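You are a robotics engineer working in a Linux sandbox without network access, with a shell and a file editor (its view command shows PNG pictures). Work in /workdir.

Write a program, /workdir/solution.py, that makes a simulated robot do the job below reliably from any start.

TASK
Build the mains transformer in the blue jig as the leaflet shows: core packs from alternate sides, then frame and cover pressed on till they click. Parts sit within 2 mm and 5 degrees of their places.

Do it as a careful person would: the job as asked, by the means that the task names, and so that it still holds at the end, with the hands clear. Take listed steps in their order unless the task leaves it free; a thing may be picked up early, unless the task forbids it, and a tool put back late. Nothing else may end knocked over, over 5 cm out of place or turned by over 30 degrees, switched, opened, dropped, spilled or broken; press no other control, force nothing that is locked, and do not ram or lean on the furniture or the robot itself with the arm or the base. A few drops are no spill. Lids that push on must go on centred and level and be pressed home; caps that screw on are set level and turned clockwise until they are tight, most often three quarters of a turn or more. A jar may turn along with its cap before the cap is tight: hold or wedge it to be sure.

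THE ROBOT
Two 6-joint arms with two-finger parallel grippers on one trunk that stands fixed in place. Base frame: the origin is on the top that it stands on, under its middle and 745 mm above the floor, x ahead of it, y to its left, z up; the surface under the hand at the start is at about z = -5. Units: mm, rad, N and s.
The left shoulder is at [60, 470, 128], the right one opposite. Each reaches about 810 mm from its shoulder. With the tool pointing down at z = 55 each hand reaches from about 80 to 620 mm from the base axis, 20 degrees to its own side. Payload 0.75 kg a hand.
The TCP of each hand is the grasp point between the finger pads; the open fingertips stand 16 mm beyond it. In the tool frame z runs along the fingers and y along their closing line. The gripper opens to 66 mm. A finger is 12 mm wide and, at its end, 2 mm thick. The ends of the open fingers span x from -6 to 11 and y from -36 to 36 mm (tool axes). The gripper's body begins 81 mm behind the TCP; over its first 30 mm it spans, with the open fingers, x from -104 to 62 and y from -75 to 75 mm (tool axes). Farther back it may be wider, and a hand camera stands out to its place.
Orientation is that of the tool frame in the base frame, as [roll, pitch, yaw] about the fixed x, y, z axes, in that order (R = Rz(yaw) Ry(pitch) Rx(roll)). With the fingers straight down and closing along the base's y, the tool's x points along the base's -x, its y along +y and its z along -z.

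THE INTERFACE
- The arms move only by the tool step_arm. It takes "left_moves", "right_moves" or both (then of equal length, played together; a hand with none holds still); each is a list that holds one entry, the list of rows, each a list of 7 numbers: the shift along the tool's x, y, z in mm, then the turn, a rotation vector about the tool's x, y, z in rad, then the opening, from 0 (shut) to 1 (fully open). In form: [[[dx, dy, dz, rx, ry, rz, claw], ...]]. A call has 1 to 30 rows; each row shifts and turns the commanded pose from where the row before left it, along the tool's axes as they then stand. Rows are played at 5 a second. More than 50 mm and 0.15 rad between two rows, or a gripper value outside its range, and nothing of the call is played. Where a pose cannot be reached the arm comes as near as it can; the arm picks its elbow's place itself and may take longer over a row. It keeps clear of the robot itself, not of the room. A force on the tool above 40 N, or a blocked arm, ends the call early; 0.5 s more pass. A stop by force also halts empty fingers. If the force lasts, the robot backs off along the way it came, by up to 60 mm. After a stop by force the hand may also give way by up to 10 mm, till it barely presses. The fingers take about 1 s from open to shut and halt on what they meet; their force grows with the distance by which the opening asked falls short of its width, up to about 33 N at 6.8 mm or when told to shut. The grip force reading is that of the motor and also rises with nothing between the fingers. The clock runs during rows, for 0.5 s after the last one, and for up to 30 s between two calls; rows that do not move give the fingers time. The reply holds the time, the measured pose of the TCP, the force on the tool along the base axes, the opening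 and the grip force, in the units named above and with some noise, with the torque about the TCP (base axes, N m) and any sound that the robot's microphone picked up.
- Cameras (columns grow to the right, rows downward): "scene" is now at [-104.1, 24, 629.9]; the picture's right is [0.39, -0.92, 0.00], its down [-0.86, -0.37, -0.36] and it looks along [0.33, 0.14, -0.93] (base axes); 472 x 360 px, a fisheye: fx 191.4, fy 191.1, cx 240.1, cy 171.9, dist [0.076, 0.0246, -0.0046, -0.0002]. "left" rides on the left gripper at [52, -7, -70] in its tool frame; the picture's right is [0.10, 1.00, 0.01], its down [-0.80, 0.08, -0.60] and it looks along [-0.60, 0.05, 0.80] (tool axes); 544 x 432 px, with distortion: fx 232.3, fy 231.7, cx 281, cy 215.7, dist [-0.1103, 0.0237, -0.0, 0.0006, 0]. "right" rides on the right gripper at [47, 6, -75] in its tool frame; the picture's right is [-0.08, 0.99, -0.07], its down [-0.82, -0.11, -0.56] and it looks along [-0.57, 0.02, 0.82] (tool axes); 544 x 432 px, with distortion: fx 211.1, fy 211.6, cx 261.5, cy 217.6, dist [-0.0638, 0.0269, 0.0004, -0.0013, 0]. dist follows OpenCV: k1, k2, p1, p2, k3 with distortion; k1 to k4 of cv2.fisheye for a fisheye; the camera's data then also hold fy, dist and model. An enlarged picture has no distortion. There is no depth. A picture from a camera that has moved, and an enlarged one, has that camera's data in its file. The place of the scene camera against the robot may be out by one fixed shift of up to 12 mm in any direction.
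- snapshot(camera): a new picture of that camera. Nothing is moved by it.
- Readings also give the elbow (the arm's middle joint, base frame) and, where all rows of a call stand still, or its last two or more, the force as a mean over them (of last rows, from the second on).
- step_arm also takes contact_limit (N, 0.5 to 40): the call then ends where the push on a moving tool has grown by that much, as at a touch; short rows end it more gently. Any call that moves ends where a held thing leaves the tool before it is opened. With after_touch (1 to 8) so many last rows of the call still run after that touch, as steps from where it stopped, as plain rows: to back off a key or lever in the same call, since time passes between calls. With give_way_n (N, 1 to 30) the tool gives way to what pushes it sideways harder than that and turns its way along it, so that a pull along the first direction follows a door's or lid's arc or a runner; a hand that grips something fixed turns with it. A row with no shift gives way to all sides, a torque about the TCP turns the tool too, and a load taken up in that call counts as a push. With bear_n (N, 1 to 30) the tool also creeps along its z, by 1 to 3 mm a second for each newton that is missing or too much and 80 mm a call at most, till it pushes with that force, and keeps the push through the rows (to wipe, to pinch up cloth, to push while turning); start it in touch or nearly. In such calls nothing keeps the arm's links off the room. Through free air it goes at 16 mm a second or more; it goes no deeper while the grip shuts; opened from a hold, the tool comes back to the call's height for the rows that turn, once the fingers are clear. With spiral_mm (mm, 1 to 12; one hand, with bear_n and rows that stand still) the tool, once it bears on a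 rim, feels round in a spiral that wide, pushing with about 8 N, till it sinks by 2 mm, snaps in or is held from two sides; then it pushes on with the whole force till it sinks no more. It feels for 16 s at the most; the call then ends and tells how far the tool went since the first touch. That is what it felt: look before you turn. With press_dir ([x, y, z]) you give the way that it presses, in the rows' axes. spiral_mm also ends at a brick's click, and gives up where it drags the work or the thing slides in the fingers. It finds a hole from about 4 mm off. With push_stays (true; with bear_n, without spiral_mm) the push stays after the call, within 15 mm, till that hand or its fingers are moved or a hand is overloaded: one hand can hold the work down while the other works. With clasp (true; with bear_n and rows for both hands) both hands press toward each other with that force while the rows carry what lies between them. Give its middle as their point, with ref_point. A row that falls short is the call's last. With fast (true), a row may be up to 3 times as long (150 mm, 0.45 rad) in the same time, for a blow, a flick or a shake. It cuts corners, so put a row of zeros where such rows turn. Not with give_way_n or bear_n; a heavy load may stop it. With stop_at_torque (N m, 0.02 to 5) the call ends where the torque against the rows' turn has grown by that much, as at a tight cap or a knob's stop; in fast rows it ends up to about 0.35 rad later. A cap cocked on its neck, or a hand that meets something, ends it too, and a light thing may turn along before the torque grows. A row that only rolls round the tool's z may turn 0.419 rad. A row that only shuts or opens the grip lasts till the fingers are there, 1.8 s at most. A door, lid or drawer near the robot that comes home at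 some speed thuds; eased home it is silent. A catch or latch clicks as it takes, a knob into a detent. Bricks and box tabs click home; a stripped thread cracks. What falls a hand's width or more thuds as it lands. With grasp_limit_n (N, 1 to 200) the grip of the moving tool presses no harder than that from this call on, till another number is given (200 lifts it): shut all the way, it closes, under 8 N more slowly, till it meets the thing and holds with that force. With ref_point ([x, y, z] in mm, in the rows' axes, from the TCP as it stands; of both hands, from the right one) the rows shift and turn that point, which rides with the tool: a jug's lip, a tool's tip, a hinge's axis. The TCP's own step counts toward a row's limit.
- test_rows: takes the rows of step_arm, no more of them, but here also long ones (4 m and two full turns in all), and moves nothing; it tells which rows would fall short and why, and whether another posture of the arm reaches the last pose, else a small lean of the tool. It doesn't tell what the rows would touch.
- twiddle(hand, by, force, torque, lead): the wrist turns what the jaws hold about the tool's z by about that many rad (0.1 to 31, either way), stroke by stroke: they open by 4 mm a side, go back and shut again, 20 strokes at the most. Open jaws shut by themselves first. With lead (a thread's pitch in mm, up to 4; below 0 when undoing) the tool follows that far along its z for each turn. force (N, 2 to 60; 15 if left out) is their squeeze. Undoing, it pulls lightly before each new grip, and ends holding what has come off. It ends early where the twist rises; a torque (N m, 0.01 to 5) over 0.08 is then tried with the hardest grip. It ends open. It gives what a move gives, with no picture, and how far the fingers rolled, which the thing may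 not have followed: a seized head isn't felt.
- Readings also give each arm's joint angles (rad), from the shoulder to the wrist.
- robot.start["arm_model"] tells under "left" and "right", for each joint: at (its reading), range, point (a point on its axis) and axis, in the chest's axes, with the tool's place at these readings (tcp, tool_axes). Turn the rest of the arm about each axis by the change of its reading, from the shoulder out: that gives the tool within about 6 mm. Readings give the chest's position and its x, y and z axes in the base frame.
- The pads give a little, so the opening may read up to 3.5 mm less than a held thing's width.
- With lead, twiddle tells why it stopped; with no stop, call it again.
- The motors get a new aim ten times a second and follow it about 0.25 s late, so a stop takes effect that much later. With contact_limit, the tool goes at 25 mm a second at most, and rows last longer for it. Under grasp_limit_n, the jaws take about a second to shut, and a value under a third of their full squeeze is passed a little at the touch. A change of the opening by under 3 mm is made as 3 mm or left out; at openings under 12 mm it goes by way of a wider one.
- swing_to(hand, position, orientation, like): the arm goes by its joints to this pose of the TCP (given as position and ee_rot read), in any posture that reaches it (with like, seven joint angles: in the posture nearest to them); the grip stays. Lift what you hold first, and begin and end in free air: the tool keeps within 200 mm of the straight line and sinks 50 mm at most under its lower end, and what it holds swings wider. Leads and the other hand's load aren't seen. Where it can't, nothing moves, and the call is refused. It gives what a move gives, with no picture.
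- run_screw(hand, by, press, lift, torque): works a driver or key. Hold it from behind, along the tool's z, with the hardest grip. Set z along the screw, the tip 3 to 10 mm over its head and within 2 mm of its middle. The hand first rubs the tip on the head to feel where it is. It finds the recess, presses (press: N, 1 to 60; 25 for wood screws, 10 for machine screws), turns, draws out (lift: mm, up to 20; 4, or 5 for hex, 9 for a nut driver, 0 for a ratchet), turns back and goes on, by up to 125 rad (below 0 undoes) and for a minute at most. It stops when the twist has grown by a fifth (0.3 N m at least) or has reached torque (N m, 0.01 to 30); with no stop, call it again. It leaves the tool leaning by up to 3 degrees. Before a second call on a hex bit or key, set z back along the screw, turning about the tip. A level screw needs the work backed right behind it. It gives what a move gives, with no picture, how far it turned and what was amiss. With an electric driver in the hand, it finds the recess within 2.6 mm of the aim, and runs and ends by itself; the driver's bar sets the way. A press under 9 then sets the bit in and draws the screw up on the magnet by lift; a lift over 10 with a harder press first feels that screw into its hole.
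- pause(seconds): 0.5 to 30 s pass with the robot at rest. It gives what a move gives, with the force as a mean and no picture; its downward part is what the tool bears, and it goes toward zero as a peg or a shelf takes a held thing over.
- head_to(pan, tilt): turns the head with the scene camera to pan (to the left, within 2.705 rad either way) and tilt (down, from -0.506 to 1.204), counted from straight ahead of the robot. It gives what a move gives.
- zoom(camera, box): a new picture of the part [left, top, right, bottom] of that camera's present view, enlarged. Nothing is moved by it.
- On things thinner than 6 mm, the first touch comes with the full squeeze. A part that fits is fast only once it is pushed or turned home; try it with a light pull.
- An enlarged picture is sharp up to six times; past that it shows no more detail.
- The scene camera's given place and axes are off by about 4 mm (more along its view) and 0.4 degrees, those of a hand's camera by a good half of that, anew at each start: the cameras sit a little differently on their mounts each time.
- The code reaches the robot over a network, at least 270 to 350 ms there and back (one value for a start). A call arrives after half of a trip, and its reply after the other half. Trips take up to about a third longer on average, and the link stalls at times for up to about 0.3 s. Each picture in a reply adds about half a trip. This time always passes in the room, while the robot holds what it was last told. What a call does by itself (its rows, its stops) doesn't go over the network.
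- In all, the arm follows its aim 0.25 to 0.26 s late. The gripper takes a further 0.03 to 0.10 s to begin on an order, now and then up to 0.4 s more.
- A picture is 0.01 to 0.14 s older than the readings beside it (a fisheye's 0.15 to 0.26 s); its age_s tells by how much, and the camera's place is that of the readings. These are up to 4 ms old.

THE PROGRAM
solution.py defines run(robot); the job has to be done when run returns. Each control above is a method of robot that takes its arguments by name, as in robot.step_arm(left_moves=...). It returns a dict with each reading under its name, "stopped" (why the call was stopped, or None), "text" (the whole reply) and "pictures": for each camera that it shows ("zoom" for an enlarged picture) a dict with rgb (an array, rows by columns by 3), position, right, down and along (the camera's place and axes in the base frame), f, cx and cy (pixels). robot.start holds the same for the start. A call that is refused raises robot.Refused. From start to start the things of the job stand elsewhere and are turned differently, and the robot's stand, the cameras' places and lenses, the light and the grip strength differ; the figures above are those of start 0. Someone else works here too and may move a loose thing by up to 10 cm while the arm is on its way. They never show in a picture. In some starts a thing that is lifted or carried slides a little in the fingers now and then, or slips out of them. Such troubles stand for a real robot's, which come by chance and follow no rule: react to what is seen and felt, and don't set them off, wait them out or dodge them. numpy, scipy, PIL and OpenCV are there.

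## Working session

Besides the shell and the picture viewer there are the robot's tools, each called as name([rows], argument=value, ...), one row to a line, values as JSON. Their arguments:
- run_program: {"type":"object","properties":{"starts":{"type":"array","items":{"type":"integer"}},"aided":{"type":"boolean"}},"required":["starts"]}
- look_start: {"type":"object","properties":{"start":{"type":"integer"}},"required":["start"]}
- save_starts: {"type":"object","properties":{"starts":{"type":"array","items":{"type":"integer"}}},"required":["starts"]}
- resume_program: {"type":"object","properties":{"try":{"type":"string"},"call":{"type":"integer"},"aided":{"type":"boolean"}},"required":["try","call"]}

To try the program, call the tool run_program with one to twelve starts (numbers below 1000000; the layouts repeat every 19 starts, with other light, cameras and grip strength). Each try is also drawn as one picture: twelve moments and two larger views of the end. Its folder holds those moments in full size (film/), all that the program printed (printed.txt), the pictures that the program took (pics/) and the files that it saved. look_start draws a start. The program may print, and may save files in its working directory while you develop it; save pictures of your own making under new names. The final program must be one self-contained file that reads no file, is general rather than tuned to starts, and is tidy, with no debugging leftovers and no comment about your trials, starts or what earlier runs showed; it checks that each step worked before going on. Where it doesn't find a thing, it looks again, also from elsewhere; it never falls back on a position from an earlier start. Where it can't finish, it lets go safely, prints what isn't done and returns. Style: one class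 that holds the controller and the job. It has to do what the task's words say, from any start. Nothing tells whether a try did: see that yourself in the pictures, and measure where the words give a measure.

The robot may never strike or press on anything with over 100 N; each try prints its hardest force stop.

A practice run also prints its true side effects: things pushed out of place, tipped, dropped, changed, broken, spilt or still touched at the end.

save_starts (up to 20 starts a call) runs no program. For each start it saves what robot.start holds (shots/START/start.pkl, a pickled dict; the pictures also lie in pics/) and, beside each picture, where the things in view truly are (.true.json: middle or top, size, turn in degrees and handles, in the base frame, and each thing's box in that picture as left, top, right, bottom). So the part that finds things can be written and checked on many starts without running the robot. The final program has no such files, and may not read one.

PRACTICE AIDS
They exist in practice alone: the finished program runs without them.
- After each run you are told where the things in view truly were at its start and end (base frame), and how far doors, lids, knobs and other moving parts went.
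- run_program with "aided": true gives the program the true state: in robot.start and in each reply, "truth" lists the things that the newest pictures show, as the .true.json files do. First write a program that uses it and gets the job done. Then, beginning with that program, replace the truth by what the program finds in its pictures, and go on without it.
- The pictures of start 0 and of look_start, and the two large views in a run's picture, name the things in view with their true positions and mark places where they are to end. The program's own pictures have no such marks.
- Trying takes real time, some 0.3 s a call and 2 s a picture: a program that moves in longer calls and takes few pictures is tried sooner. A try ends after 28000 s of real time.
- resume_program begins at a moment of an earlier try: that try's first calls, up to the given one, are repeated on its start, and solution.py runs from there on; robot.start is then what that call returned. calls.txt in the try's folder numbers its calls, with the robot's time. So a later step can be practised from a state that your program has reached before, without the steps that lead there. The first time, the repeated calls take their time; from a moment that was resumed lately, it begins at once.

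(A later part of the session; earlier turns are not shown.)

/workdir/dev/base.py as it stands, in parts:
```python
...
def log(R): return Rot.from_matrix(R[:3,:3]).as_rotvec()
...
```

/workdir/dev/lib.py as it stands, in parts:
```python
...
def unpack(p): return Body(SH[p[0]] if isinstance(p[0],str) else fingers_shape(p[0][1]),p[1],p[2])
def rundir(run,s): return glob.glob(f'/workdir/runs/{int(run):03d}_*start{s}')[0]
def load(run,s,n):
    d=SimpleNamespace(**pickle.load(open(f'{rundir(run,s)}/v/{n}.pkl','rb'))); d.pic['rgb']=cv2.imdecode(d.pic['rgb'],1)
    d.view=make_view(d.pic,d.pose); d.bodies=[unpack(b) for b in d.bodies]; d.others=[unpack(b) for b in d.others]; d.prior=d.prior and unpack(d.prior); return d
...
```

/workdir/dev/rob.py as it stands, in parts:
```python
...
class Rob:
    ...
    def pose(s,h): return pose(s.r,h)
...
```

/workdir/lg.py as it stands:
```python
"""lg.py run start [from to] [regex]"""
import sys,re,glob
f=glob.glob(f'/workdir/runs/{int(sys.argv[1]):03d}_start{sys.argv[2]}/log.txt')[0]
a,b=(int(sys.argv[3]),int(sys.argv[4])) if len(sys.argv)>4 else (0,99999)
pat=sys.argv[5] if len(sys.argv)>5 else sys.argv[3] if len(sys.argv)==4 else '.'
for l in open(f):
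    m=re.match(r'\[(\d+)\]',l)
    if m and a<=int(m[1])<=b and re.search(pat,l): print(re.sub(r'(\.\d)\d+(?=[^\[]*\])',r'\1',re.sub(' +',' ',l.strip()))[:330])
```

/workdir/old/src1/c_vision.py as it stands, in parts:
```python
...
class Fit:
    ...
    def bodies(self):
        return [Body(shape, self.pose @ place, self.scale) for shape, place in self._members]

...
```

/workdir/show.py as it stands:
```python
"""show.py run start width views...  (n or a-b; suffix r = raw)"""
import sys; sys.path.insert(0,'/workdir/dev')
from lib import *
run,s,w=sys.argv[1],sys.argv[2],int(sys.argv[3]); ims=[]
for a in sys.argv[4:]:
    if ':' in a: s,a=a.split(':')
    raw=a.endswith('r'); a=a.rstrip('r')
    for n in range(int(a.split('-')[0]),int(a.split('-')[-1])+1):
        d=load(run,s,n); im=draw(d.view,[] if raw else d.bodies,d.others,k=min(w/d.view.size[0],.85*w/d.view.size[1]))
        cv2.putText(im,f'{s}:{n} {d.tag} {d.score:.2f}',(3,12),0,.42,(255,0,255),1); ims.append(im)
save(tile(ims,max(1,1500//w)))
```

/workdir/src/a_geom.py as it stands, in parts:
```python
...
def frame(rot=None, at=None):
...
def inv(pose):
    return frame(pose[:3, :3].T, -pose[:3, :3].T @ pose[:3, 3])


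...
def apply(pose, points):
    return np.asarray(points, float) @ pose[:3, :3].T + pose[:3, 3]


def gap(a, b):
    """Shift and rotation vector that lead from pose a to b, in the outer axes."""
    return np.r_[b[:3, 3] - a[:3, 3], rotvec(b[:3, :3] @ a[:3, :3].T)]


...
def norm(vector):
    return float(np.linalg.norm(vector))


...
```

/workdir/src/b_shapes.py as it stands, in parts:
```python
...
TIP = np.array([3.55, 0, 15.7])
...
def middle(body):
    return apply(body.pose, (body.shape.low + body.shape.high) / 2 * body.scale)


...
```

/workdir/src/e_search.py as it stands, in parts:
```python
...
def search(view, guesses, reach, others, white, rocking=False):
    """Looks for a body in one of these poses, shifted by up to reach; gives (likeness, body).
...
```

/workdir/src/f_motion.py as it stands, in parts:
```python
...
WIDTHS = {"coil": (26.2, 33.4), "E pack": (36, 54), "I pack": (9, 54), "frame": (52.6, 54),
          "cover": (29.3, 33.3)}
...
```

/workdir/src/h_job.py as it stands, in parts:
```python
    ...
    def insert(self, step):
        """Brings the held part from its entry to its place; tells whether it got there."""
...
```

```bash
cd /workdir && python lg.py 31 13 405 445 | grep -v CHECKP | cut -c1-330;  python lg.py 31 13 498 606 | grep -v CHECKP | cut -c1-330
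```

```text
[407] V149 match E pack 0.903 [ 0.6 0.0 -0.1 -0.0 0.2 -0.1]
[410] V150 match E pack 0.944 [-0.4 -0.3 0.0 -0.0 0.1 0.0]
[412] TXT step_arm ["right hand out of reach, approached as far as the arm can: row 1 (row 1: the arm would meet the robot's body; short by 4.0 mm and 0.0 rad)"]
[412] MISHAP a pose was out of reach
[415] plan 0.285 right [ -43.9 -328.7 5.8 ] [-1. 0. -0.] 30 None
[418] V151 match E pack 0.920 [ 0.4 0.1 0.2 -0.0 0.2 0. ]
[421] V152 match E pack 0.943 [-0.6 -0.1 0.0 -0.1 0.1 0.0]
[423] TXT step_arm ["right hand out of reach, approached as far as the arm can: row 1 (row 1: the arm would meet the robot's body; short by 4.0 mm and 0.0 rad)"]
[423] MISHAP a pose was out of reach
[426] plan 0.277 right [ -43.8 -328.7 6.0] [-1. 0. -0.] 30 None
[429] V153 match E pack 0.915 [ 0.1 0.2 -0.0 -0.0 0.2 0.0]
[432] V154 match E pack 0.940 [-0.2 -0.2 0.0 -0.0 0.1 0.0]
[433] settle 0 [-0. -0.9 -1.2 0.3 0.3 -0.1 ] None
[442] settle 7 [ 0.9 -4.1 -2.4 -0.6 -0.3 -0.0] None
[442] closed 65.900 53.807 0.100 [ 0.9 -4.1 -2.4]
[442] MISHAP the fingers did not close on the E pack
[444] plan 0.593 right [ -43.7 -328.6 5.9] [-0.9 0. 0.2 ] 27 None
[501] V167 match I pack 0.669 [ -9.2 -32.5 32.4 0.1 -0.0 -0.0]
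[501] V168 match I pack 0.664 [-0.4 0.1 2.5 0.0 0.0 0.1]
[501] V169 match I pack 0.504 [-1.9 1.1 -0.7 -0.1 -0.1 0.4]
[503] TXT step_arm ['right hand out of reach, approached as far as the arm can: row 1 (row 1: the arm is stretched; short by 9.0 mm and 0.0 rad)']
[503] MISHAP a pose was out of reach
[506] plan 0.382 right [167.9 94.4 33.6] [-0.9 0. 0.2 ] 8 None
[509] V170 match I pack 0.568 [-1.0 -4.8 22.9 -0.1 -0.0 0.1 ]
[509] V171 match I pack 0.600 [ 0.3 0.2 0.6 0.0 0.0 -0.0]
[509] V172 match I pack 0.420 [-3.1 -2.3 0.5 -0.0 -0.0 -0.1]
[512] V173 match I pack 0.600 [-3.3 1.6 -4.4 -0.0 0.0 0.0]
[518] settle 5 [ 0.1 -1.0 -2.1 -0.6 0.1 0.2] None
[521] settle 2 [ 0.3 -0.4 0.0 -0.0 -0.1 -0.1] None
[522] closed 0.000 53.786 23.500 [ 0.1 -0.9 -0.0]
[522] MISHAP the fingers did not close on the I pack
[524] plan 0.398 right [164.1 89.8 50.1] [-0.9 0. -0.2 ] 6 None
[527] V174 match I pack 0.508 [ 4.3 -18.8 -11.2 -0.0 -0.0 0. ]
[533] V175 scan 0.866
[533] found I pack 0.866 [151.3 30.2 8.0] 132.573 [0. 0. 1.]
[533] plan 0.200 right [151.3 30.2 4.0] [-1. 0. -0.] 20 None
[538] V176 match I pack 0.958 [ 1.8 -6.6 -1.8 -0.0 -0.0 -0.2]
[538] V177 match I pack 0.957 [ 0.2 -0.1 0.0 -0.0 -0.0 -0.0]
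[538] V178 match I pack 0.744 [ 0.5 -0.7 1.7 -0.0 -0.1 0.3]
[541] V179 match I pack 0.971 [-0.2 -0.1 0.5 0.2 0.1 0.0]
[541] settle 0 [ 0.0 -1.1 -1.9 -0.3 0.1 0.0] None
[543] settle 1 [-0.9 0.2 0.6 0.0 0.3 -0.0] None
[544] closed 52.700 53.820 29.700 [-0.9 0.0 0.6]
[546] V180 match I pack 0.959 [ 0.3 -0.3 -0.2 1.0 1.2 -0.4]
[548] V181 match I pack 0.962 [ 0.1 0.1 -0.3 -1.4 1.6 0.2]
[549] V182 match jig 0.920 [ 0.0 -0.0 0.1 0.0 0.4 0.0]
[550] settle 0 [-0.0 -0.0 1.4 -0.0 0.1 0.2] None
[551] V183 match I pack 0.945 [-0.1 -0.1 0.3 0.2 -0.1 -0.0]
[552] V184 match jig 0.910 [-0.1 -0.0 0.2 0.0 0.2 0.0]
[557] settle 5 [ 0.2 -0.3 0.9 -0.3 0.3 0.1 ] None
[557] slide 0.000 [-4.3 0.4 1.5 0.0 -0.4 -0.1 ] [-0.1, 2.9, -1.1]
[558] slide 0.200 [-0.5 0.8 1.4 -0.0 -0.3 0.0] [-0.1, -6.5, -0.4]
[564] settle 5 [ 1.3 -0.6 -0.6 -0.2 0. -0.2] (0, 0, -0.3)
[565] V185 match I pack 0.987 [-0.8 -0.8 1.3 -0.9 1.1 0.0]
[566] V186 match jig 0.935 [ 0.1 -0.0 -0.1 0.0 0.2 0.0]
[566] seen [-1.7 1.4 2.1 0.2 1.2 0.3]
[566] slide 0.000 [-1.7 1.4 2.1 0.2 1.2 0.3] [-0.2, 2.9, -1.0]
[567] slide 0.200 [-0.3 1.2 1.9 0.4 0.1 -0.0] [0.9, 7.8, -1.6]
[573] settle 5 [ 0.1 -0.7 -1.1 -0.2 0.1 -0.0] (0, 0, -0.3)
[574] V187 match I pack 0.928 [-1.7 -1.6 3.2 -2.5 2.5 -0.0]
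[575] V188 match jig 0.950 [ 0.1 0.1 -0.0 0.1 0.1 0.0]
[575] seen [-2.0 0.6 4.4 0.0 3.3 -0.0]
[575] slide 0.000 [-2.0 0.6 4.4 0.0 3.3 -0.0] [0.2, 1.7, 0.3]
[576] slide 0.200 [-2.2 1.4 4.4 0.2 0.1 -0.0] [0.0, 4.7, 2.0]
[577] slide 0.440 [-2.2 1.1 4.4 -0.1 -0.1 0.0] [0.2, -3.5, 1.5]
[578] slide 0.728 [-2.3 1.3 4.2 -0.0 -0.1 0.2] [-1.1, -1.4, 5.9]
[579] slide 1.074 [-2.2 1.5 4.2 0.0 -0.1 0.2] [-1.1, -0.1, 6.6]
[580] slide 1.488 [-2.2 1.7 4.1 0.0 -0.1 0.1] [-2.1, -2.0, 7.1]
[581] slide 1.986 [-2.1 1.8 4.1 0.0 -0.1 0.0] [-2.0, -0.6, 4.0]
[582] slide 2.583 [-2.1 1.8 4.2 -0.1 -0.4 0.0] [-2.8, -4.3, 5.3]
[584] V189 match I pack 0.956 [-0.4 -0.1 0.3 -0.4 0.1 -0.2]
[585] V190 match jig 0.961 [0.0 0.0 0.0 0.1 0.0 0.0]
[585] seen [-2.5 2.0 4.5 -0.2 0.2 -0.2]
[585] MISHAP the I pack would not go home
[589] V191 match I pack 0.983 [ 3.3 3.3 -4.7 3.6 -3.7 0.1]
[590] V192 match jig 0.911 [ 0.2 -0.1 0.2 -0.0 0.2 0.0]
[591] settle 0 [ 0.9 -0.1 -1.2 -0.3 0.2 0.0] None
[592] V193 match I pack 0.934 [-0.0 -0.0 -0.0 0.1 -0.1 0.0]
[593] V194 match jig 0.919 [-0.2 0.1 0.1 0.0 0.2 0.0]
[596] settle 3 [ 0.0 0.2 -0.7 -0.3 0.2 0.0] None
[596] slide 0.000 [-4.6 -0.1 3.2 0.1 -0.4 -0.0] [-1.0, -0.1, -1.3]
[597] slide 0.000 [-0.2 -0.4 0.8 -0.1 -0.3 0.1] [-1.5, -6.4, -1.0]
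[597] settle 0 [-0.1 0.5 -0.8 -0.1 0.3 -0.1] (0, 0, -0.3)
[598] V195 match I pack 0.980 [-0.3 0.3 0.1 0.1 -0.1 -0.0]
[599] V196 match jig 0.929 [-0.0 0.0 -0.0 0.0 0.1 0.0]
[599] seen [-0.2 -0.0 1.0 -0.1 -0.4 0.0]
[603] V197 match jig 0.925 [ 0.4 0.0 0.0 0.0 0.2 -0.0]
[604] V198 match coil 0.937 [ 0.1 0.6 -0.1 -0.0 0.2 0.1]
[604] RESULT 0 coil [ 0.3 0.6 0.3 -0.1 -0. 0.0]
[605] V199 match E pack 0.923 [ 0.5 1.2 -0.3 -0.3 -0.2 -0.3]
[605] RESULT 7 E pack [-1.6 0.0 -0.1 0.1 0.1 -0.4]
[606] V200 match I pack 0.939 [ 0.4 -0.5 -1.1 -0.1 0.3 0.3]
[606] RESULT 8 I pack [-0.9 -0.9 -0.1 -0.0 -0.1 0.2]
```

```bash
cd /workdir && python show.py 31 13 500 167 170 176 183 185 187 189 191 195
```

```text
(no output)
```

View /workdir/pics/m.png

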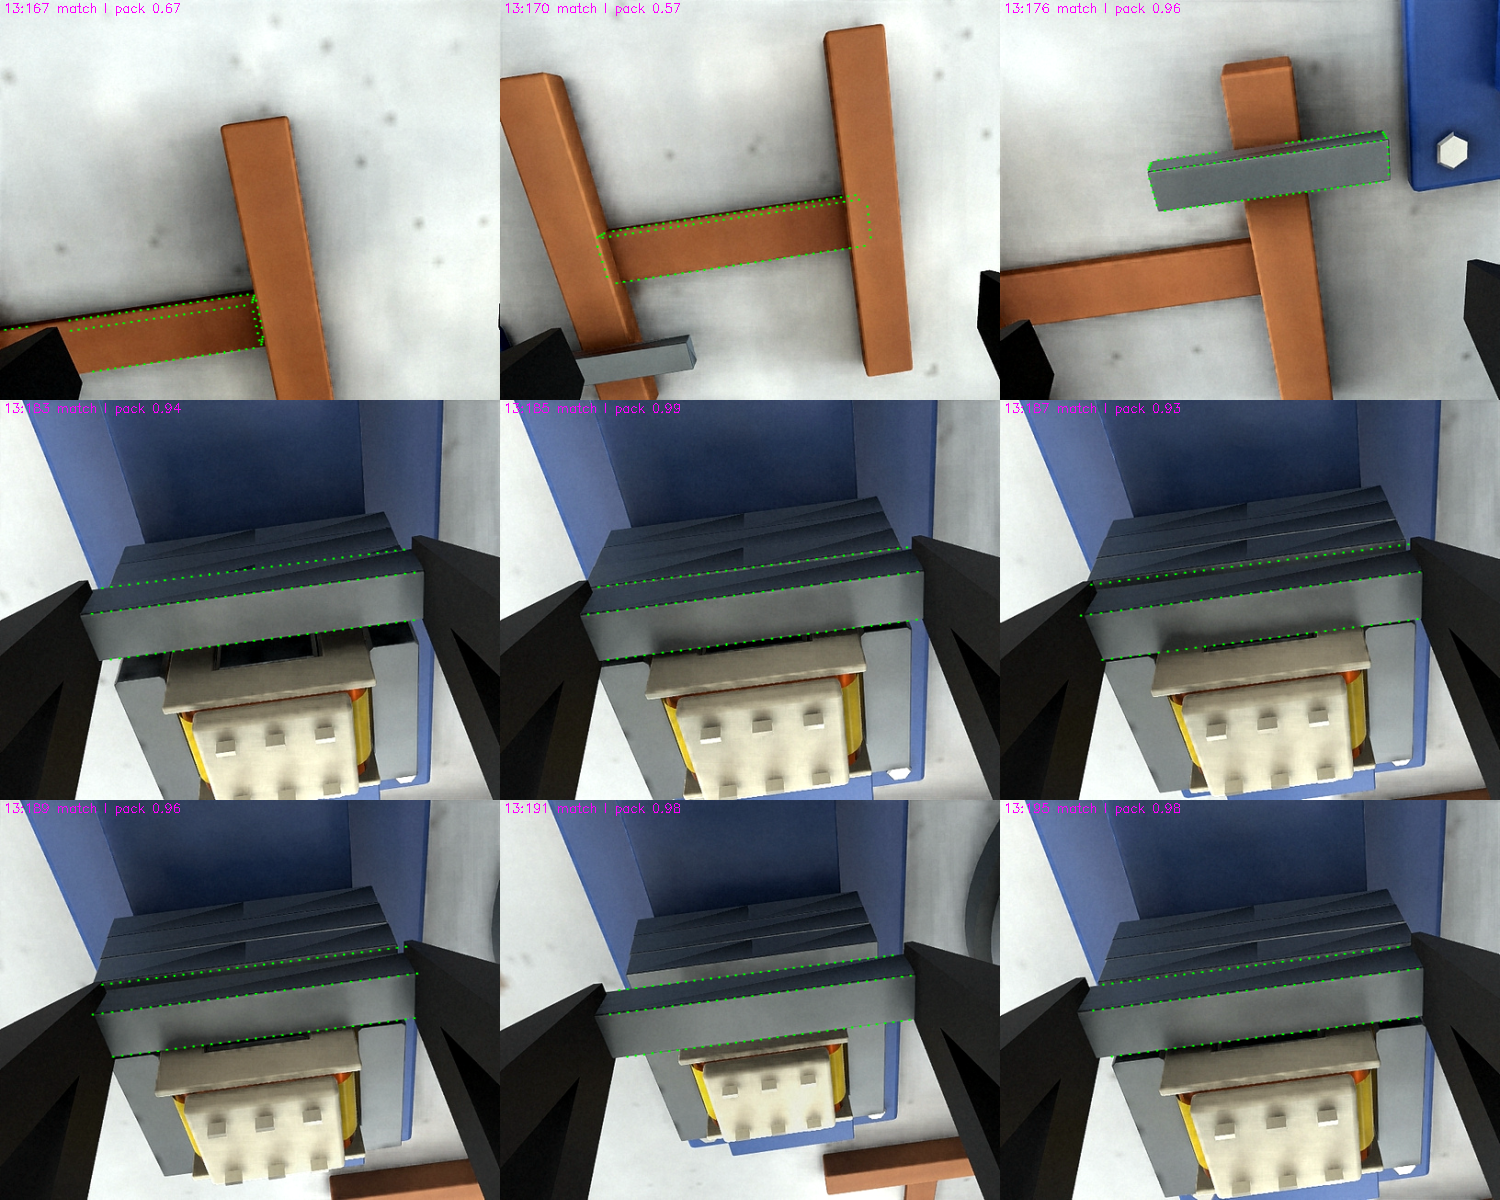

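```bash
cd /workdir; python lg.py 31 13 'found|plan' | cut -c1-120; python show.py 31 0 500 217 220 222 224 226 223 227 229
```

```text
[48] found cover 0.986 [260.7 238.7 -0.4] 133.587 [ 0. -0. 1.]
[48] found E pack 0.882 [ 10.4 -264.6 -3.6] -158.329 [-0. -0. 1.]
[48] found frame 0.870 [354.6 46.0 9.9] 118.556 [-0. 0. 1.]
[48] found E pack 0.823 [ 10.9 -262.1 9.8] -158.192 [ 0. -0. 1.]
[48] found E pack 0.784 [ -48.2 -325.6 9.8] 52.540 [-0. 0. 1.]
[48] found E pack 0.773 [-104.3 -287.4 -3.6] -142.624 [-0. 0. 1.]
[48] found coil 0.612 [ 154.4 -139.4 18.6] 65.547 [ 0. -0. 1.]
[48] found I pack 0.782 [188.3 134.0 9.8] 134.027 [-0. -0. 1.]
[48] found I pack 0.778 [228.4 90.3 9.8] 132.307 [ 0. -0. 1.]
[48] found I pack 0.745 [233.4 87.9 -3.6] 132.767 [-0. 0. 1.]
[48] found I pack 0.736 [128.5 74.5 -3.6] 134.149 [ 0. -0. 1.]
[51] found E pack 0.847 [ 9.4 -260.0 9.8] -158.103 [-0. -0. 1.]
[51] found E pack 0.846 [ -69.2 -207.4 9.8] -89.745 [-0. -0. 1.]
[51] found E pack 0.812 [-100.8 -285.4 9.8] -142.428 [0. 0. 1.]
[54] found E pack 0.766 [ -42.1 -327.6 9.8] 52.504 [0. 0. 1.]
[58] found I pack 0.924 [216.1 91.2 9.8] 132.415 [-0. 0. 1.]
[58] found I pack 0.752 [110.5 74.1 9.8] 133.523 [0. 0. 1.]
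[58] found I pack 0.719 [177.3 134.8 9.8] 133.511 [ 0. -0. 1.]
[58] found I pack 0.686 [217.9 86.2 -3.6] 132.349 [0. 0. 1.]
[58] found short rest 0.691 [163. 83.4 -0.6] 42.373 [-0. 0. 1.]
[60] plan 0.200 right [ 154.4 -139.4 -7.6 ] [-0. 1. -0.] 26 None
[97] plan 0.043 right [ 9.4 -260.0 5.9 ] [-1. 0. -0.] 120 None
[136] plan 0.039 right [110.5 74.1 5.9 ] [-1. 0. -0.] 34 None
[170] plan 0.001 right [-100.8 -285.4 5.9 ] [-1. 0. -0.] 90 None
[233] plan 0.493 right [216.1 91.2 5.9 ] [-0.9 0. 0.2 ] 23 None
[289] plan 0.144 right [ -70.9 -207.4 6.0] [-1. 0. -0.] 60 None
[341] plan 0.503 right [220.6 83.1 -7.4] [-0.9 0. 0.2 ] 15 None
[352] found I pack 0.846 [186.6 130.4 9.7] 132.227 [0. 0. 1.]
[352] plan 2.484 right [186.6 130.4 5.7] [-0.9 0. -0.3] 8 None
[404] plan 0.280 right [ -44.3 -328.5 5.9] [-1. 0. -0.] 30 None
[415] plan 0.285 right [ -43.9 -328.7 5.8 ] [-1. 0. -0.] 30 None
[426] plan 0.277 right [ -43.8 -328.7 6.0] [-1. 0. -0.] 30 None
[444] plan 0.593 right [ -43.7 -328.6 5.9] [-0.9 0. 0.2 ] 27 None
[497] plan 1.012 right [176.6 127.4 4.6] [-0.9 0. 0.2 ] 6 None
[506] plan 0.382 right [167.9 94.4 33.6] [-0.9 0. 0.2 ] 8 None
[524] plan 0.398 right [164.1 89.8 50.1] [-0.9 0. -0.2 ] 6 None
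[533] found I pack 0.866 [151.3 30.2 8.0] 132.573 [0. 0. 1.]
[533] plan 0.200 right [151.3 30.2 4.0] [-1. 0. -0.] 20 None
[637] plan 0.429 right [354.6 46.0 -7.6 ] [-0. 0.9 0.2 ] 5 None
[683] plan 2.983 left [260.7 238.7 -7.9] [-0. -0.9 -0.2 ] 16 [285. -35. -7.9]
[710] plan 0.216 right [285.5 -36.1 -9.5] [-0. 1. -0.] 31 None
```

View /workdir/pics/m.png

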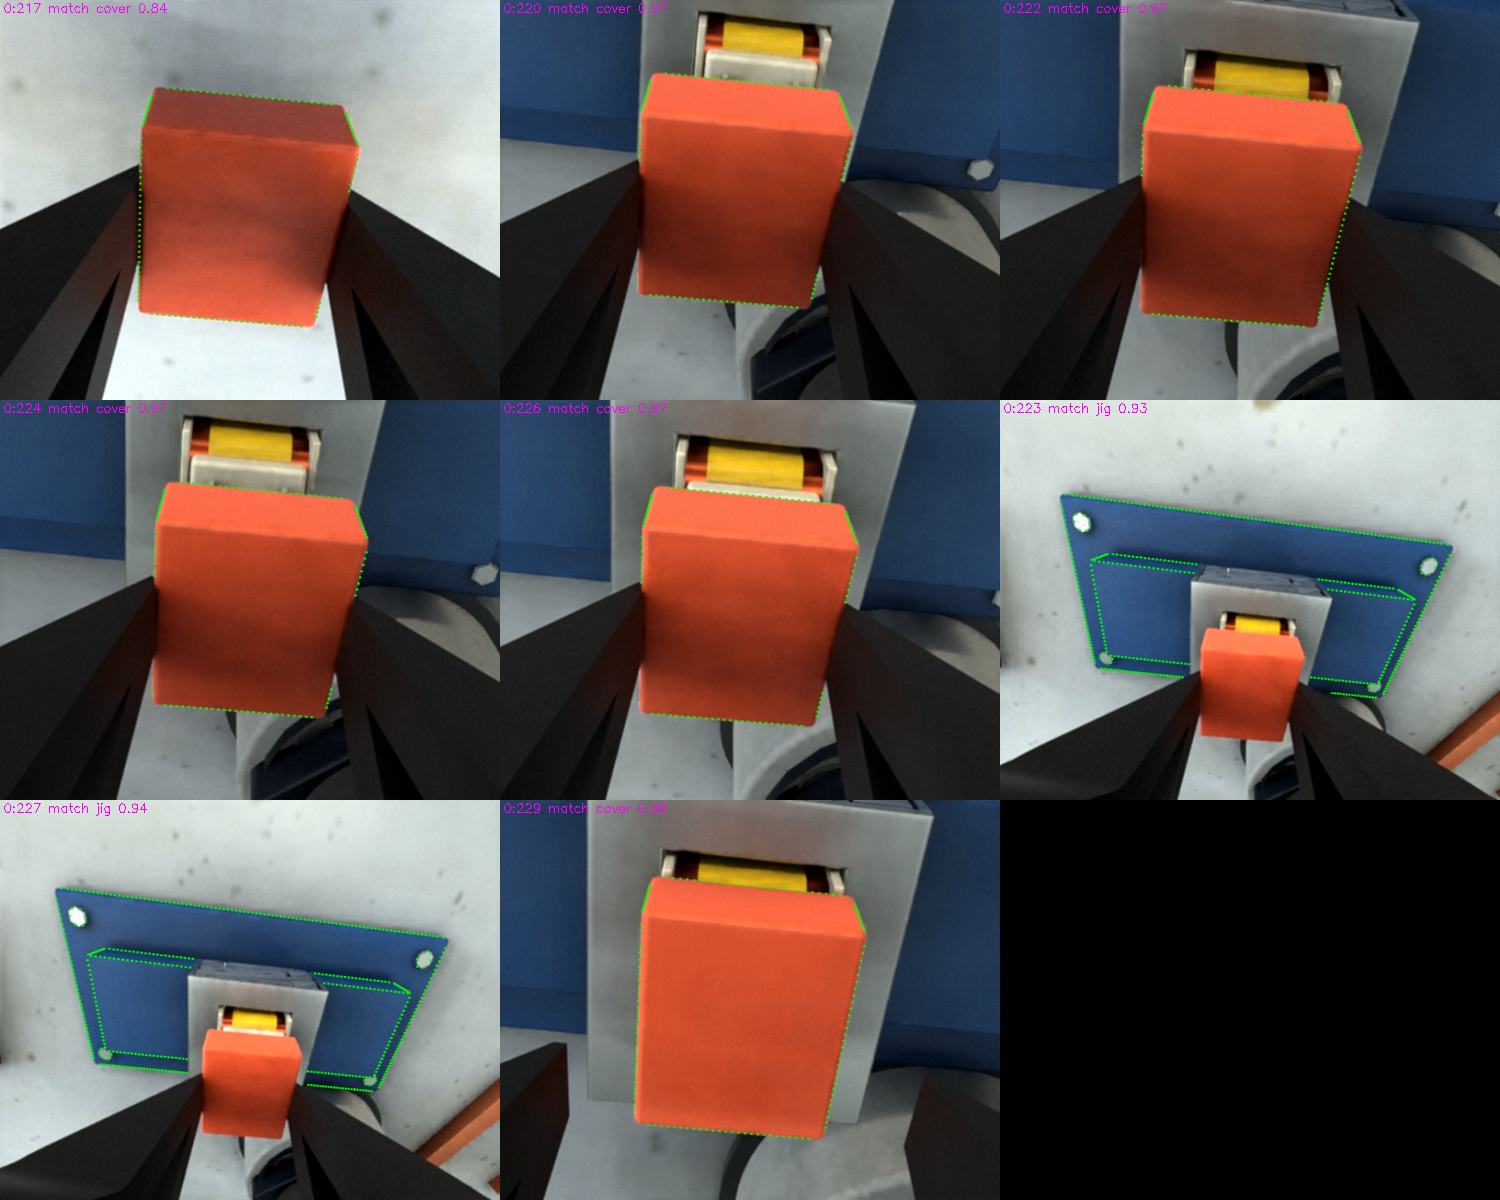

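```bash
cd /workdir && cat > dev/held1.py <<'EOF'
import sys; sys.path.insert(0,'/workdir/dev')
from lib import *
def held_views(run,s):
    """groups of held-part views, one group for each grasp"""
    out=[];cur=None;last=None
    for l in open(rundir(run,s)+'/log.txt'):
        if ' closed ' in l: cur=[];out.append(cur)
        m=re.search(r'\[(\d+)\] V(\d+) match (.*?) \d',l)
        if m and cur is not None and m[3]!='jig':
            d=pickle.load(open(f'{rundir(run,s)}/v/{m[2]}.pkl','rb'))
            f=unpack(d['others'][0]); p=unpack(d['prior']); op=d['others'][0][0][1]
            if norm(middle(p)-apply(f.pose,TIP))<25 and min(abs(op+1-w*p.scale) for w in WIDTHS[p.shape.name])<2.5:
                if m[1]==last: cur[-1].append(int(m[2]))
                else: cur.append([int(m[2])])
                last=m[1]
    return [g for g in out if g]
if __name__=='__main__':
  for s in sys.argv[2:]:
    for g in held_views(sys.argv[1],s):
        d0=load(sys.argv[1],s,g[0][0]); r0=inv(d0.others[0].pose)@d0.prior.pose; line=''
        c=frame(at=inv(r0)[:3,:3]@(TIP-r0[:3,3]))
        for ns in g:
            ds=[load(sys.argv[1],s,n) for n in ns]; d=max(zip([x.score-.03*k for k,x in enumerate(ds)],ds),key=lambda t:t[0])[1]
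            o=gap(r0@c,inv(d.others[0].pose)@d.bodies[0].pose@c)*U
            line+=f' |{ns[0]} {d.score:.2f} {o[0]:+.1f} {o[1]:+.1f} {o[2]:+.1f} p{o[4]:+.1f}'
        print(s,d0.prior.shape.name[:3],line[:210])
EOF
python dev/held1.py 31 0 1 5 6 13
```

```text
0 coi  |31 0.77 -0.5 -0.2 -0.2 p+0.3 |34 0.88 -0.0 -0.1 -0.6 p+0.3 |36 0.82 -0.1 +0.2 -0.6 p+0.3 |40 0.83 -0.5 +0.2 -0.3 p+0.3
0 E p  |48 0.90 -0.5 -0.0 -0.2 p+0.5 |49 0.93 -0.6 -0.1 -0.2 p+0.3 |51 0.93 -0.5 +0.1 -0.1 p+0.1 |53 0.91 -0.4 +0.1 -0.3 p+0.2 |55 0.90 -0.9 +0.2 -0.6 p+0.2
0 I p  |67 0.99 -2.1 +0.0 +0.5 p-0.6 |68 0.93 -1.2 +0.0 -0.5 p-0.6 |70 0.99 -0.7 -0.0 -0.9 p-0.6 |72 0.98 -0.6 +0.0 -0.7 p-0.5
0 E p  |86 0.93 -0.3 +0.1 -0.1 p+0.0 |87 0.91 -0.1 -0.0 +0.4 p-0.1 |89 0.93 +0.2 -0.0 -0.1 p-0.0 |91 0.90 +0.2 +0.1 -0.1 p-0.3
0 I p  |100 0.95 -0.2 +0.0 -0.1 p-0.4
0 I p  |107 0.92 -0.3 +0.0 -0.6 p-2.0 |108 0.97 -0.1 -0.0 -0.7 p+0.2 |110 0.98 +0.2 -0.0 -1.1 p-0.2 |112 0.97 +0.2 -0.0 -1.0 p-0.4 |114 0.99 +0.2 -0.0 -0.8 p-0.3
0 E p  |122 0.93 -0.2 +0.0 -0.9 p+0.2 |123 0.93 +0.1 +0.1 -0.1 p-0.0 |125 0.92 -0.0 -0.3 -0.5 p-0.2 |127 0.87 -0.2 +0.4 -0.7 p-0.2
0 I p  |139 0.98 -0.7 +0.0 -0.1 p-0.6 |140 0.92 -0.2 +0.0 -0.9 p+0.4 |142 0.90 -0.2 +0.0 -0.7 p-0.6 |144 0.98 -0.3 +0.0 -0.8 p-0.6 |146 0.98 -0.3 +0.0 -0.8 p-0.6 |148 0.98 -0.1 +0.0 -0.7 p-0.7
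0 E p  |168 0.89 +0.8 +0.2 -0.8 p+0.0
0 E p  |171 0.91 +0.3 +0.1 -0.4 p+0.3 |172 0.91 +0.5 -0.1 -0.2 p+0.1 |174 0.93 +0.6 -0.3 -0.1 p+0.1 |176 0.93 +0.4 -0.5 -0.2 p+0.1
0 I p  |185 0.96 -0.1 -0.0 +0.9 p+0.1
0 I p  |190 0.92 -0.3 +0.0 +0.5 p-2.9 |191 0.97 -0.3 +0.0 +0.3 p-0.1 |193 0.95 -0.5 +0.0 -0.1 p-0.4 |195 0.99 -0.5 +0.0 -0.1 p-0.4
0 fra  |203 0.82 +0.8 -0.3 -0.2 p+0.4 |206 0.86 +0.6 +0.1 +0.1 p+0.1 |208 0.85 +0.4 -0.2 -0.3 p+0.4
0 cov  |217 0.84 -0.7 +0.5 -0.0 p-0.7 |220 0.97 -0.2 -0.3 +3.7 p-0.3 |222 0.97 -0.0 -1.6 +3.6 p-0.2 |224 0.97 +0.1 -0.2 +6.1 p+0.6 |226 0.97 -0.1 -0.4 +6.4 p+0.4
1 coi  |31 0.91 +0.5 +0.4 -0.2 p+0.4 |32 0.93 +0.2 +0.8 -0.3 p+0.3 |34 0.91 +0.1 +0.6 +0.2 p+0.3 |36 0.89 +0.0 +0.6 -0.2 p-0.8 |38 0.90 +0.2 +0.4 -0.1 p+0.2
1 E p  |47 0.91 -0.1 +0.4 -1.0 p+0.3 |48 0.91 -0.0 +0.3 -0.3 p+0.4 |50 0.95 +0.2 +0.4 -0.5 p+0.4 |52 0.91 -0.0 +0.1 -0.0 p+0.5
1 I p  |63 0.99 -0.5 +0.0 +0.5 p-0.5 |64 0.96 +0.4 +0.0 +1.3 p-0.3 |66 0.98 +0.4 -0.0 +1.0 p-0.4 |68 0.98 +0.4 -0.0 +1.4 p-0.6
1 E p  |87 0.93 +0.4 +0.4 -1.2 p+0.3 |88 0.92 +0.5 +0.4 -0.9 p+0.0 |90 0.92 +0.1 +0.1 -1.3 p+0.4 |92 0.98 +0.1 +0.2 -0.8 p-0.5
1 I p  |101 0.98 +0.6 -0.0 +0.8 p+0.3 |102 0.95 +0.1 +0.0 +0.7 p+0.1 |104 0.98 +0.6 -0.0 -0.2 p+0.2 |106 0.93 +0.4 -0.0 -0.0 p+0.0
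1 E p  |121 0.91 +0.4 +0.3 -0.2 p+0.1 |122 0.90 +0.3 +0.2 +0.2 p+0.1 |124 0.91 +0.3 -0.1 -0.1 p-0.0 |126 0.95 +0.1 +0.1 +0.6 p-0.2 |128 0.94 +0.1 +0.1 +0.3 p-0.1
1 I p  |138 0.94 -0.1 +0.0 -0.1 p-0.1 |139 0.98 -0.5 +0.1 +2.0 p-1.4 |141 0.97 -0.3 +0.4 +1.8 p-1.6 |143 0.00 -0.0 +0.3 +1.5 p-1.3
1 I p  |150 0.99 -0.3 -0.0 +0.1 p+0.1 |151 0.98 -0.4 +0.0 +0.2 p+0.4 |153 0.98 -0.1 -0.0 -0.0 p+0.4 |155 0.88 -0.1 -0.0 -0.1 p+0.3
1 E p  |175 0.92 +0.1 +0.3 -0.8 p+0.1 |176 0.93 +0.5 +0.1 -0.1 p+0.3 |178 0.94 +0.6 +0.1 -0.6 p+0.1 |180 0.95 +0.4 +0.0 -0.3 p+0.3
1 I p  |196 0.95 -0.1 -0.0 +0.2 p+0.1
1 I p  |201 0.99 -0.2 +0.0 -0.1 p-0.1 |202 0.98 +0.3 -0.0 +0.5 p+0.6 |204 0.98 +0.7 -0.0 -0.4 p+1.3 |206 1.00 +0.4 +0.0 -0.1 p+0.1
1 fra  |214 0.91 +0.5 +0.5 -0.9 p-0.5 |215 0.86 -0.1 +0.6 +6.0 p-0.2 |217 0.85 -0.1 +0.6 +6.3 p-0.7
1 cov  |226 0.95 -0.5 +0.6 +0.0 p-0.5 |227 0.98 -0.7 +0.1 -0.4 p-0.6 |229 0.98 -0.8 -0.0 -0.4 p-0.5
5 coi  |30 0.88 -0.1 +0.2 -0.9 p-0.1 |31 0.93 -0.7 +0.2 -1.1 p-0.1 |33 0.90 -0.6 -0.1 -1.0 p-0.0 |35 0.89 -0.3 -0.2 -1.0 p-0.3
5 E p  |41 0.95 -0.5 +0.3 -0.9 p+0.1 |42 0.92 -0.6 +0.1 -0.6 p-0.1 |44 0.94 -0.7 +0.2 -1.0 p-0.3 |46 0.97 -0.6 +0.1 -0.3 p-0.2
5 I p  |55 0.99 -1.2 +0.0 -0.6 p-0.0 |56 0.99 -0.9 +0.0 +1.2 p+0.8 |58 0.99 -0.9 +0.0 +0.9 p+0.9 |60 0.99 -0.7 +0.0 +1.1 p+0.7
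5 E p  |74 0.95 -0.3 +0.1 -0.2 p+0.3 |75 0.92 -0.4 +0.1 +5.6 p-1.2 |77 0.93 -0.0 +0.1 +5.3 p-1.1 |79 0.97 -0.3 +0.2 +5.5 p-1.7
5 I p  |89 0.98 -0.2 +0.0 +0.6 p-0.0 |90 0.98 +0.1 +0.0 +0.9 p+0.1 |92 0.99 +0.3 +0.0 +0.3 p-0.0 |94 0.97 +0.1 +0.0 -0.3 p+0.2 |96 0.99 -0.4 +0.0 +0.2 p+0.3
5 E p  |109 0.94 -0.3 +0.0 -0.3 p+0.3 |110 0.94 -0.8 +0.1 +3.5 p+0.9 |112 0.93 -0.7 +0.3 +3.9 p+0.8 |114 0.89 -0.7 -0.0 +3.6 p+0.8
5 I p  |123 0.98 +0.1 +0.0 -0.1 p-1.8 |124 0.95 +0.0 -0.0 +0.7 p-0.4 |126 0.98 -0.0 +0.0 +0.2 p+0.2 |128 0.93 -0.1 +0.0 +0.4 p+0.1
5 E p  |141 0.94 +0.1 +0.3 -0.1 p+0.4 |142 0.92 +0.0 +0.3 +3.6 p-0.5 |144 0.94 -0.0 +0.2 +3.4 p-0.7
5 E p  |151 0.91 +0.5 -0.4 -0.4 p-0.1
5 E p  |154 0.91 -1.3 -0.3 -0.9 p-0.4 |155 0.92 -0.9 -0.2 -0.1 p-0.3 |157 0.93 -1.5 -0.1 -0.1 p-0.3 |159 0.89 -1.3 +0.0 +0.0 p-0.2
5 I p  |168 0.98 +0.1 +0.0 +0.2 p-2.2 |169 0.98 -0.4 +0.0 +0.5 p-0.1 |171 0.98 -0.2 +0.0 +0.9 p+0.1 |173 0.92 +0.1 +0.0 +0.5 p+0.0 |175 0.94 -0.0 -0.0 +0.4 p+0.1 |177 0.93 -0.6 -0.0 +0.2 p+0.0
5 fra  |195 0.89 +0.1 +0.0 -0.4 p+0.2 |196 0.86 +0.1 +0.1 -0.3 p-0.4 |198 0.88 +0.1 +0.2 -0.3 p-0.4
5 cov  |205 0.98 -1.1 +0.0 -1.0 p-0.5 |206 0.97 -1.4 +0.1 -1.3 p-0.9 |208 0.96 -1.6 +0.1 -1.2 p-0.7
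6 coi  |30 0.91 -0.6 +1.0 +0.3 p+0.1 |31 0.89 -0.3 +1.1 -0.2 p+0.2 |33 0.85 -0.5 +0.9 +0.2 p+0.3 |37 0.86 -0.2 +0.7 -0.2 p-0.0
6 E p  |43 0.90 -0.1 +0.7 -0.6 p-0.3 |44 0.92 -0.2 +0.9 +0.0 p-0.4 |46 0.93 -0.1 +0.9 +0.3 p-0.5 |48 0.88 -0.3 +0.9 -0.0 p-1.1
6 I p  |57 0.96 -0.7 -0.0 +0.2 p-0.2 |58 0.96 -0.9 -0.0 +1.4 p+1.0 |60 0.99 -0.1 -0.0 +0.8 p+0.9 |62 0.98 -0.1 -0.0 +0.8 p+1.1
6 E p  |70 0.90 +0.2 +0.9 -0.7 p+0.2 |71 0.91 -0.0 +0.9 +3.6 p-1.8 |73 0.93 +0.2 +0.9 +3.9 p-1.9 |75 0.94 -0.0 +1.0 +3.2 p-2.8
6 I p  |84 0.96 -0.5 +0.0 +0.5 p-2.1 |85 0.97 -0.0 -0.0 +0.2 p+0.0 |87 0.96 +0.2 -0.0 -0.4 p-0.1 |89 0.99 -0.2 -0.0 -0.3 p+0.4
6 E p  |97 0.90 -0.2 +0.8 -0.2 p+0.4 |98 0.92 +0.2 +0.6 +3.0 p+0.5 |100 0.92 +0.0 +0.9 +3.4 p+0.4 |102 0.89 -0.0 +1.0 +3.2 p+0.5
6 I p  |111 0.95 -0.7 -0.0 +0.5 p-2.0 |112 0.96 -0.1 -0.0 +0.3 p-0.1 |114 0.95 +0.9 -0.0 -0.9 p+1.5 |116 0.98 +0.5 -0.1 -0.1 p+1.4
6 E p  |129 0.93 -0.2 +0.8 -0.4 p+0.1 |130 0.90 -0.1 +0.9 +0.1 p-0.3 |132 0.92 -0.0 +0.9 +1.7 p-0.2 |134 0.80 -0.4 +0.4 +1.9 p-0.3
6 I p  |145 0.92 +0.2 -0.0 -0.8 p-1.3 |146 0.94 +0.0 -0.0 -0.2 p+0.5 |148 0.88 +0.5 -0.0 -1.2 p+1.4 |150 0.99 -0.2 -0.0 -0.2 p-0.1
6 fra  |158 0.80 +0.1 +1.0 -0.8 p+0.7 |161 0.86 +0.2 +0.9 -0.5 p-0.4 |163 0.85 +0.5 +0.6 -0.4 p-0.3
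6 cov  |170 0.91 +0.3 +0.3 +0.1 p-1.4
6 cov  |173 0.98 +0.1 +0.7 -0.1 p+0.4 |174 0.98 +0.3 +0.7 -0.1 p+1.2 |176 0.97 +0.3 +0.9 -0.4 p+0.5
13 coi  |27 0.87 -0.3 -0.3 +0.3 p+0.1 |28 0.84 -0.2 -0.2 -0.1 p+0.2 |32 0.83 -0.1 +0.0 +0.1 p+0.3 |36 0.82 -0.5 -0.4 -0.2 p-0.9 |40 0.85 -0.0 -0.4 +0.0 p-0.1
13 E p  |49 0.91 +0.3 -0.0 -0.3 p-0.1 |50 0.92 -0.1 -0.2 +3.6 p-3.1 |52 0.94 +0.2 -0.3 +3.8 p-3.1 |54 0.96 +0.3 -0.3 +4.1 p-3.3
13 I p  |63 0.97 -0.5 +0.0 +0.5 p-0.8 |64 0.98 -0.3 +0.0 +0.3 p-0.4 |66 1.00 +0.1 +0.0 +0.2 p-0.5 |68 0.99 -0.4 +0.0 +0.8 p-0.0
13 E p  |78 0.93 +0.0 -0.5 -0.9 p-0.1 |79 0.93 -0.1 -0.4 -0.2 p-0.3 |81 0.93 -0.4 -0.4 -0.2 p-0.1 |83 0.98 -0.2 -0.1 -0.3 p-0.5 |85 0.94 -0.3 -0.2 +0.0 p-0.4 |87 0.92 -0.2 -0.3 +0.2 p+0.1
13 I p  |97 0.99 -0.4 +0.0 +0.4 p+0.5 |98 0.97 -0.7 +0.0 +1.7 p+0.3 |100 0.99 -0.5 +0.0 +1.0 p+0.3 |102 0.99 -0.4 +0.0 +0.9 p+0.2
13 E p  |115 0.94 +0.4 -0.3 -0.0 p+0.2 |116 0.93 +0.2 +0.0 -0.1 p+0.3 |118 0.93 +0.5 -0.4 -0.2 p+0.4 |120 0.94 +0.3 -0.3 +0.2 p+0.2
13 I p  |133 1.00 -1.0 -0.0 +0.9 p-0.4 |134 0.95 -1.1 -0.0 +1.7 p-1.1 |136 0.98 -1.3 -0.0 +1.6 p-0.9 |138 0.97 -1.5 +0.0 +1.8 p-1.3
13 E p  |157 0.92 +0.1 -0.1 -1.1 p+0.5 |158 0.91 +0.2 -0.1 -0.8 p-0.3 |160 0.95 -0.1 -0.5 -1.0 p-0.0 |162 0.93 +0.3 -0.1 -1.0 p+0.3
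13 I p  |180 0.96 +0.5 +0.0 +0.4 p-1.7 |181 0.96 +0.2 +0.0 +0.6 p+0.6 |183 0.94 +0.5 +0.0 +0.3 p+0.3 |185 0.99 +1.7 +0.0 -1.2 p+1.8 |187 0.93 +3.8 +0.0 -4.7 p+5.4 |189 0.96 +4.2 +0.2 -5.2 p+5.8 |191 0.98 +0.2 +0.2 +0.
13 fra  |213 0.91 -0.2 -0.1 +0.2 p-0.1 |214 0.89 -0.2 -0.2 +0.4 p-1.0 |216 0.92 -0.3 -0.1 +0.2 p-0.8
13 cov  |224 1.00 +0.3 +0.0 -1.0 p-0.9
13 cov  |227 1.00 -0.6 -0.2 +0.3 p-0.7 |228 0.94 -0.3 -0.5 -0.2 p-0.6 |230 0.99 -0.3 -0.1 +0.2 p-0.5
```

```bash
cd /workdir && python show.py 31 0 750 220r 222r 1:141 1:143
```

```text
(no output)
```

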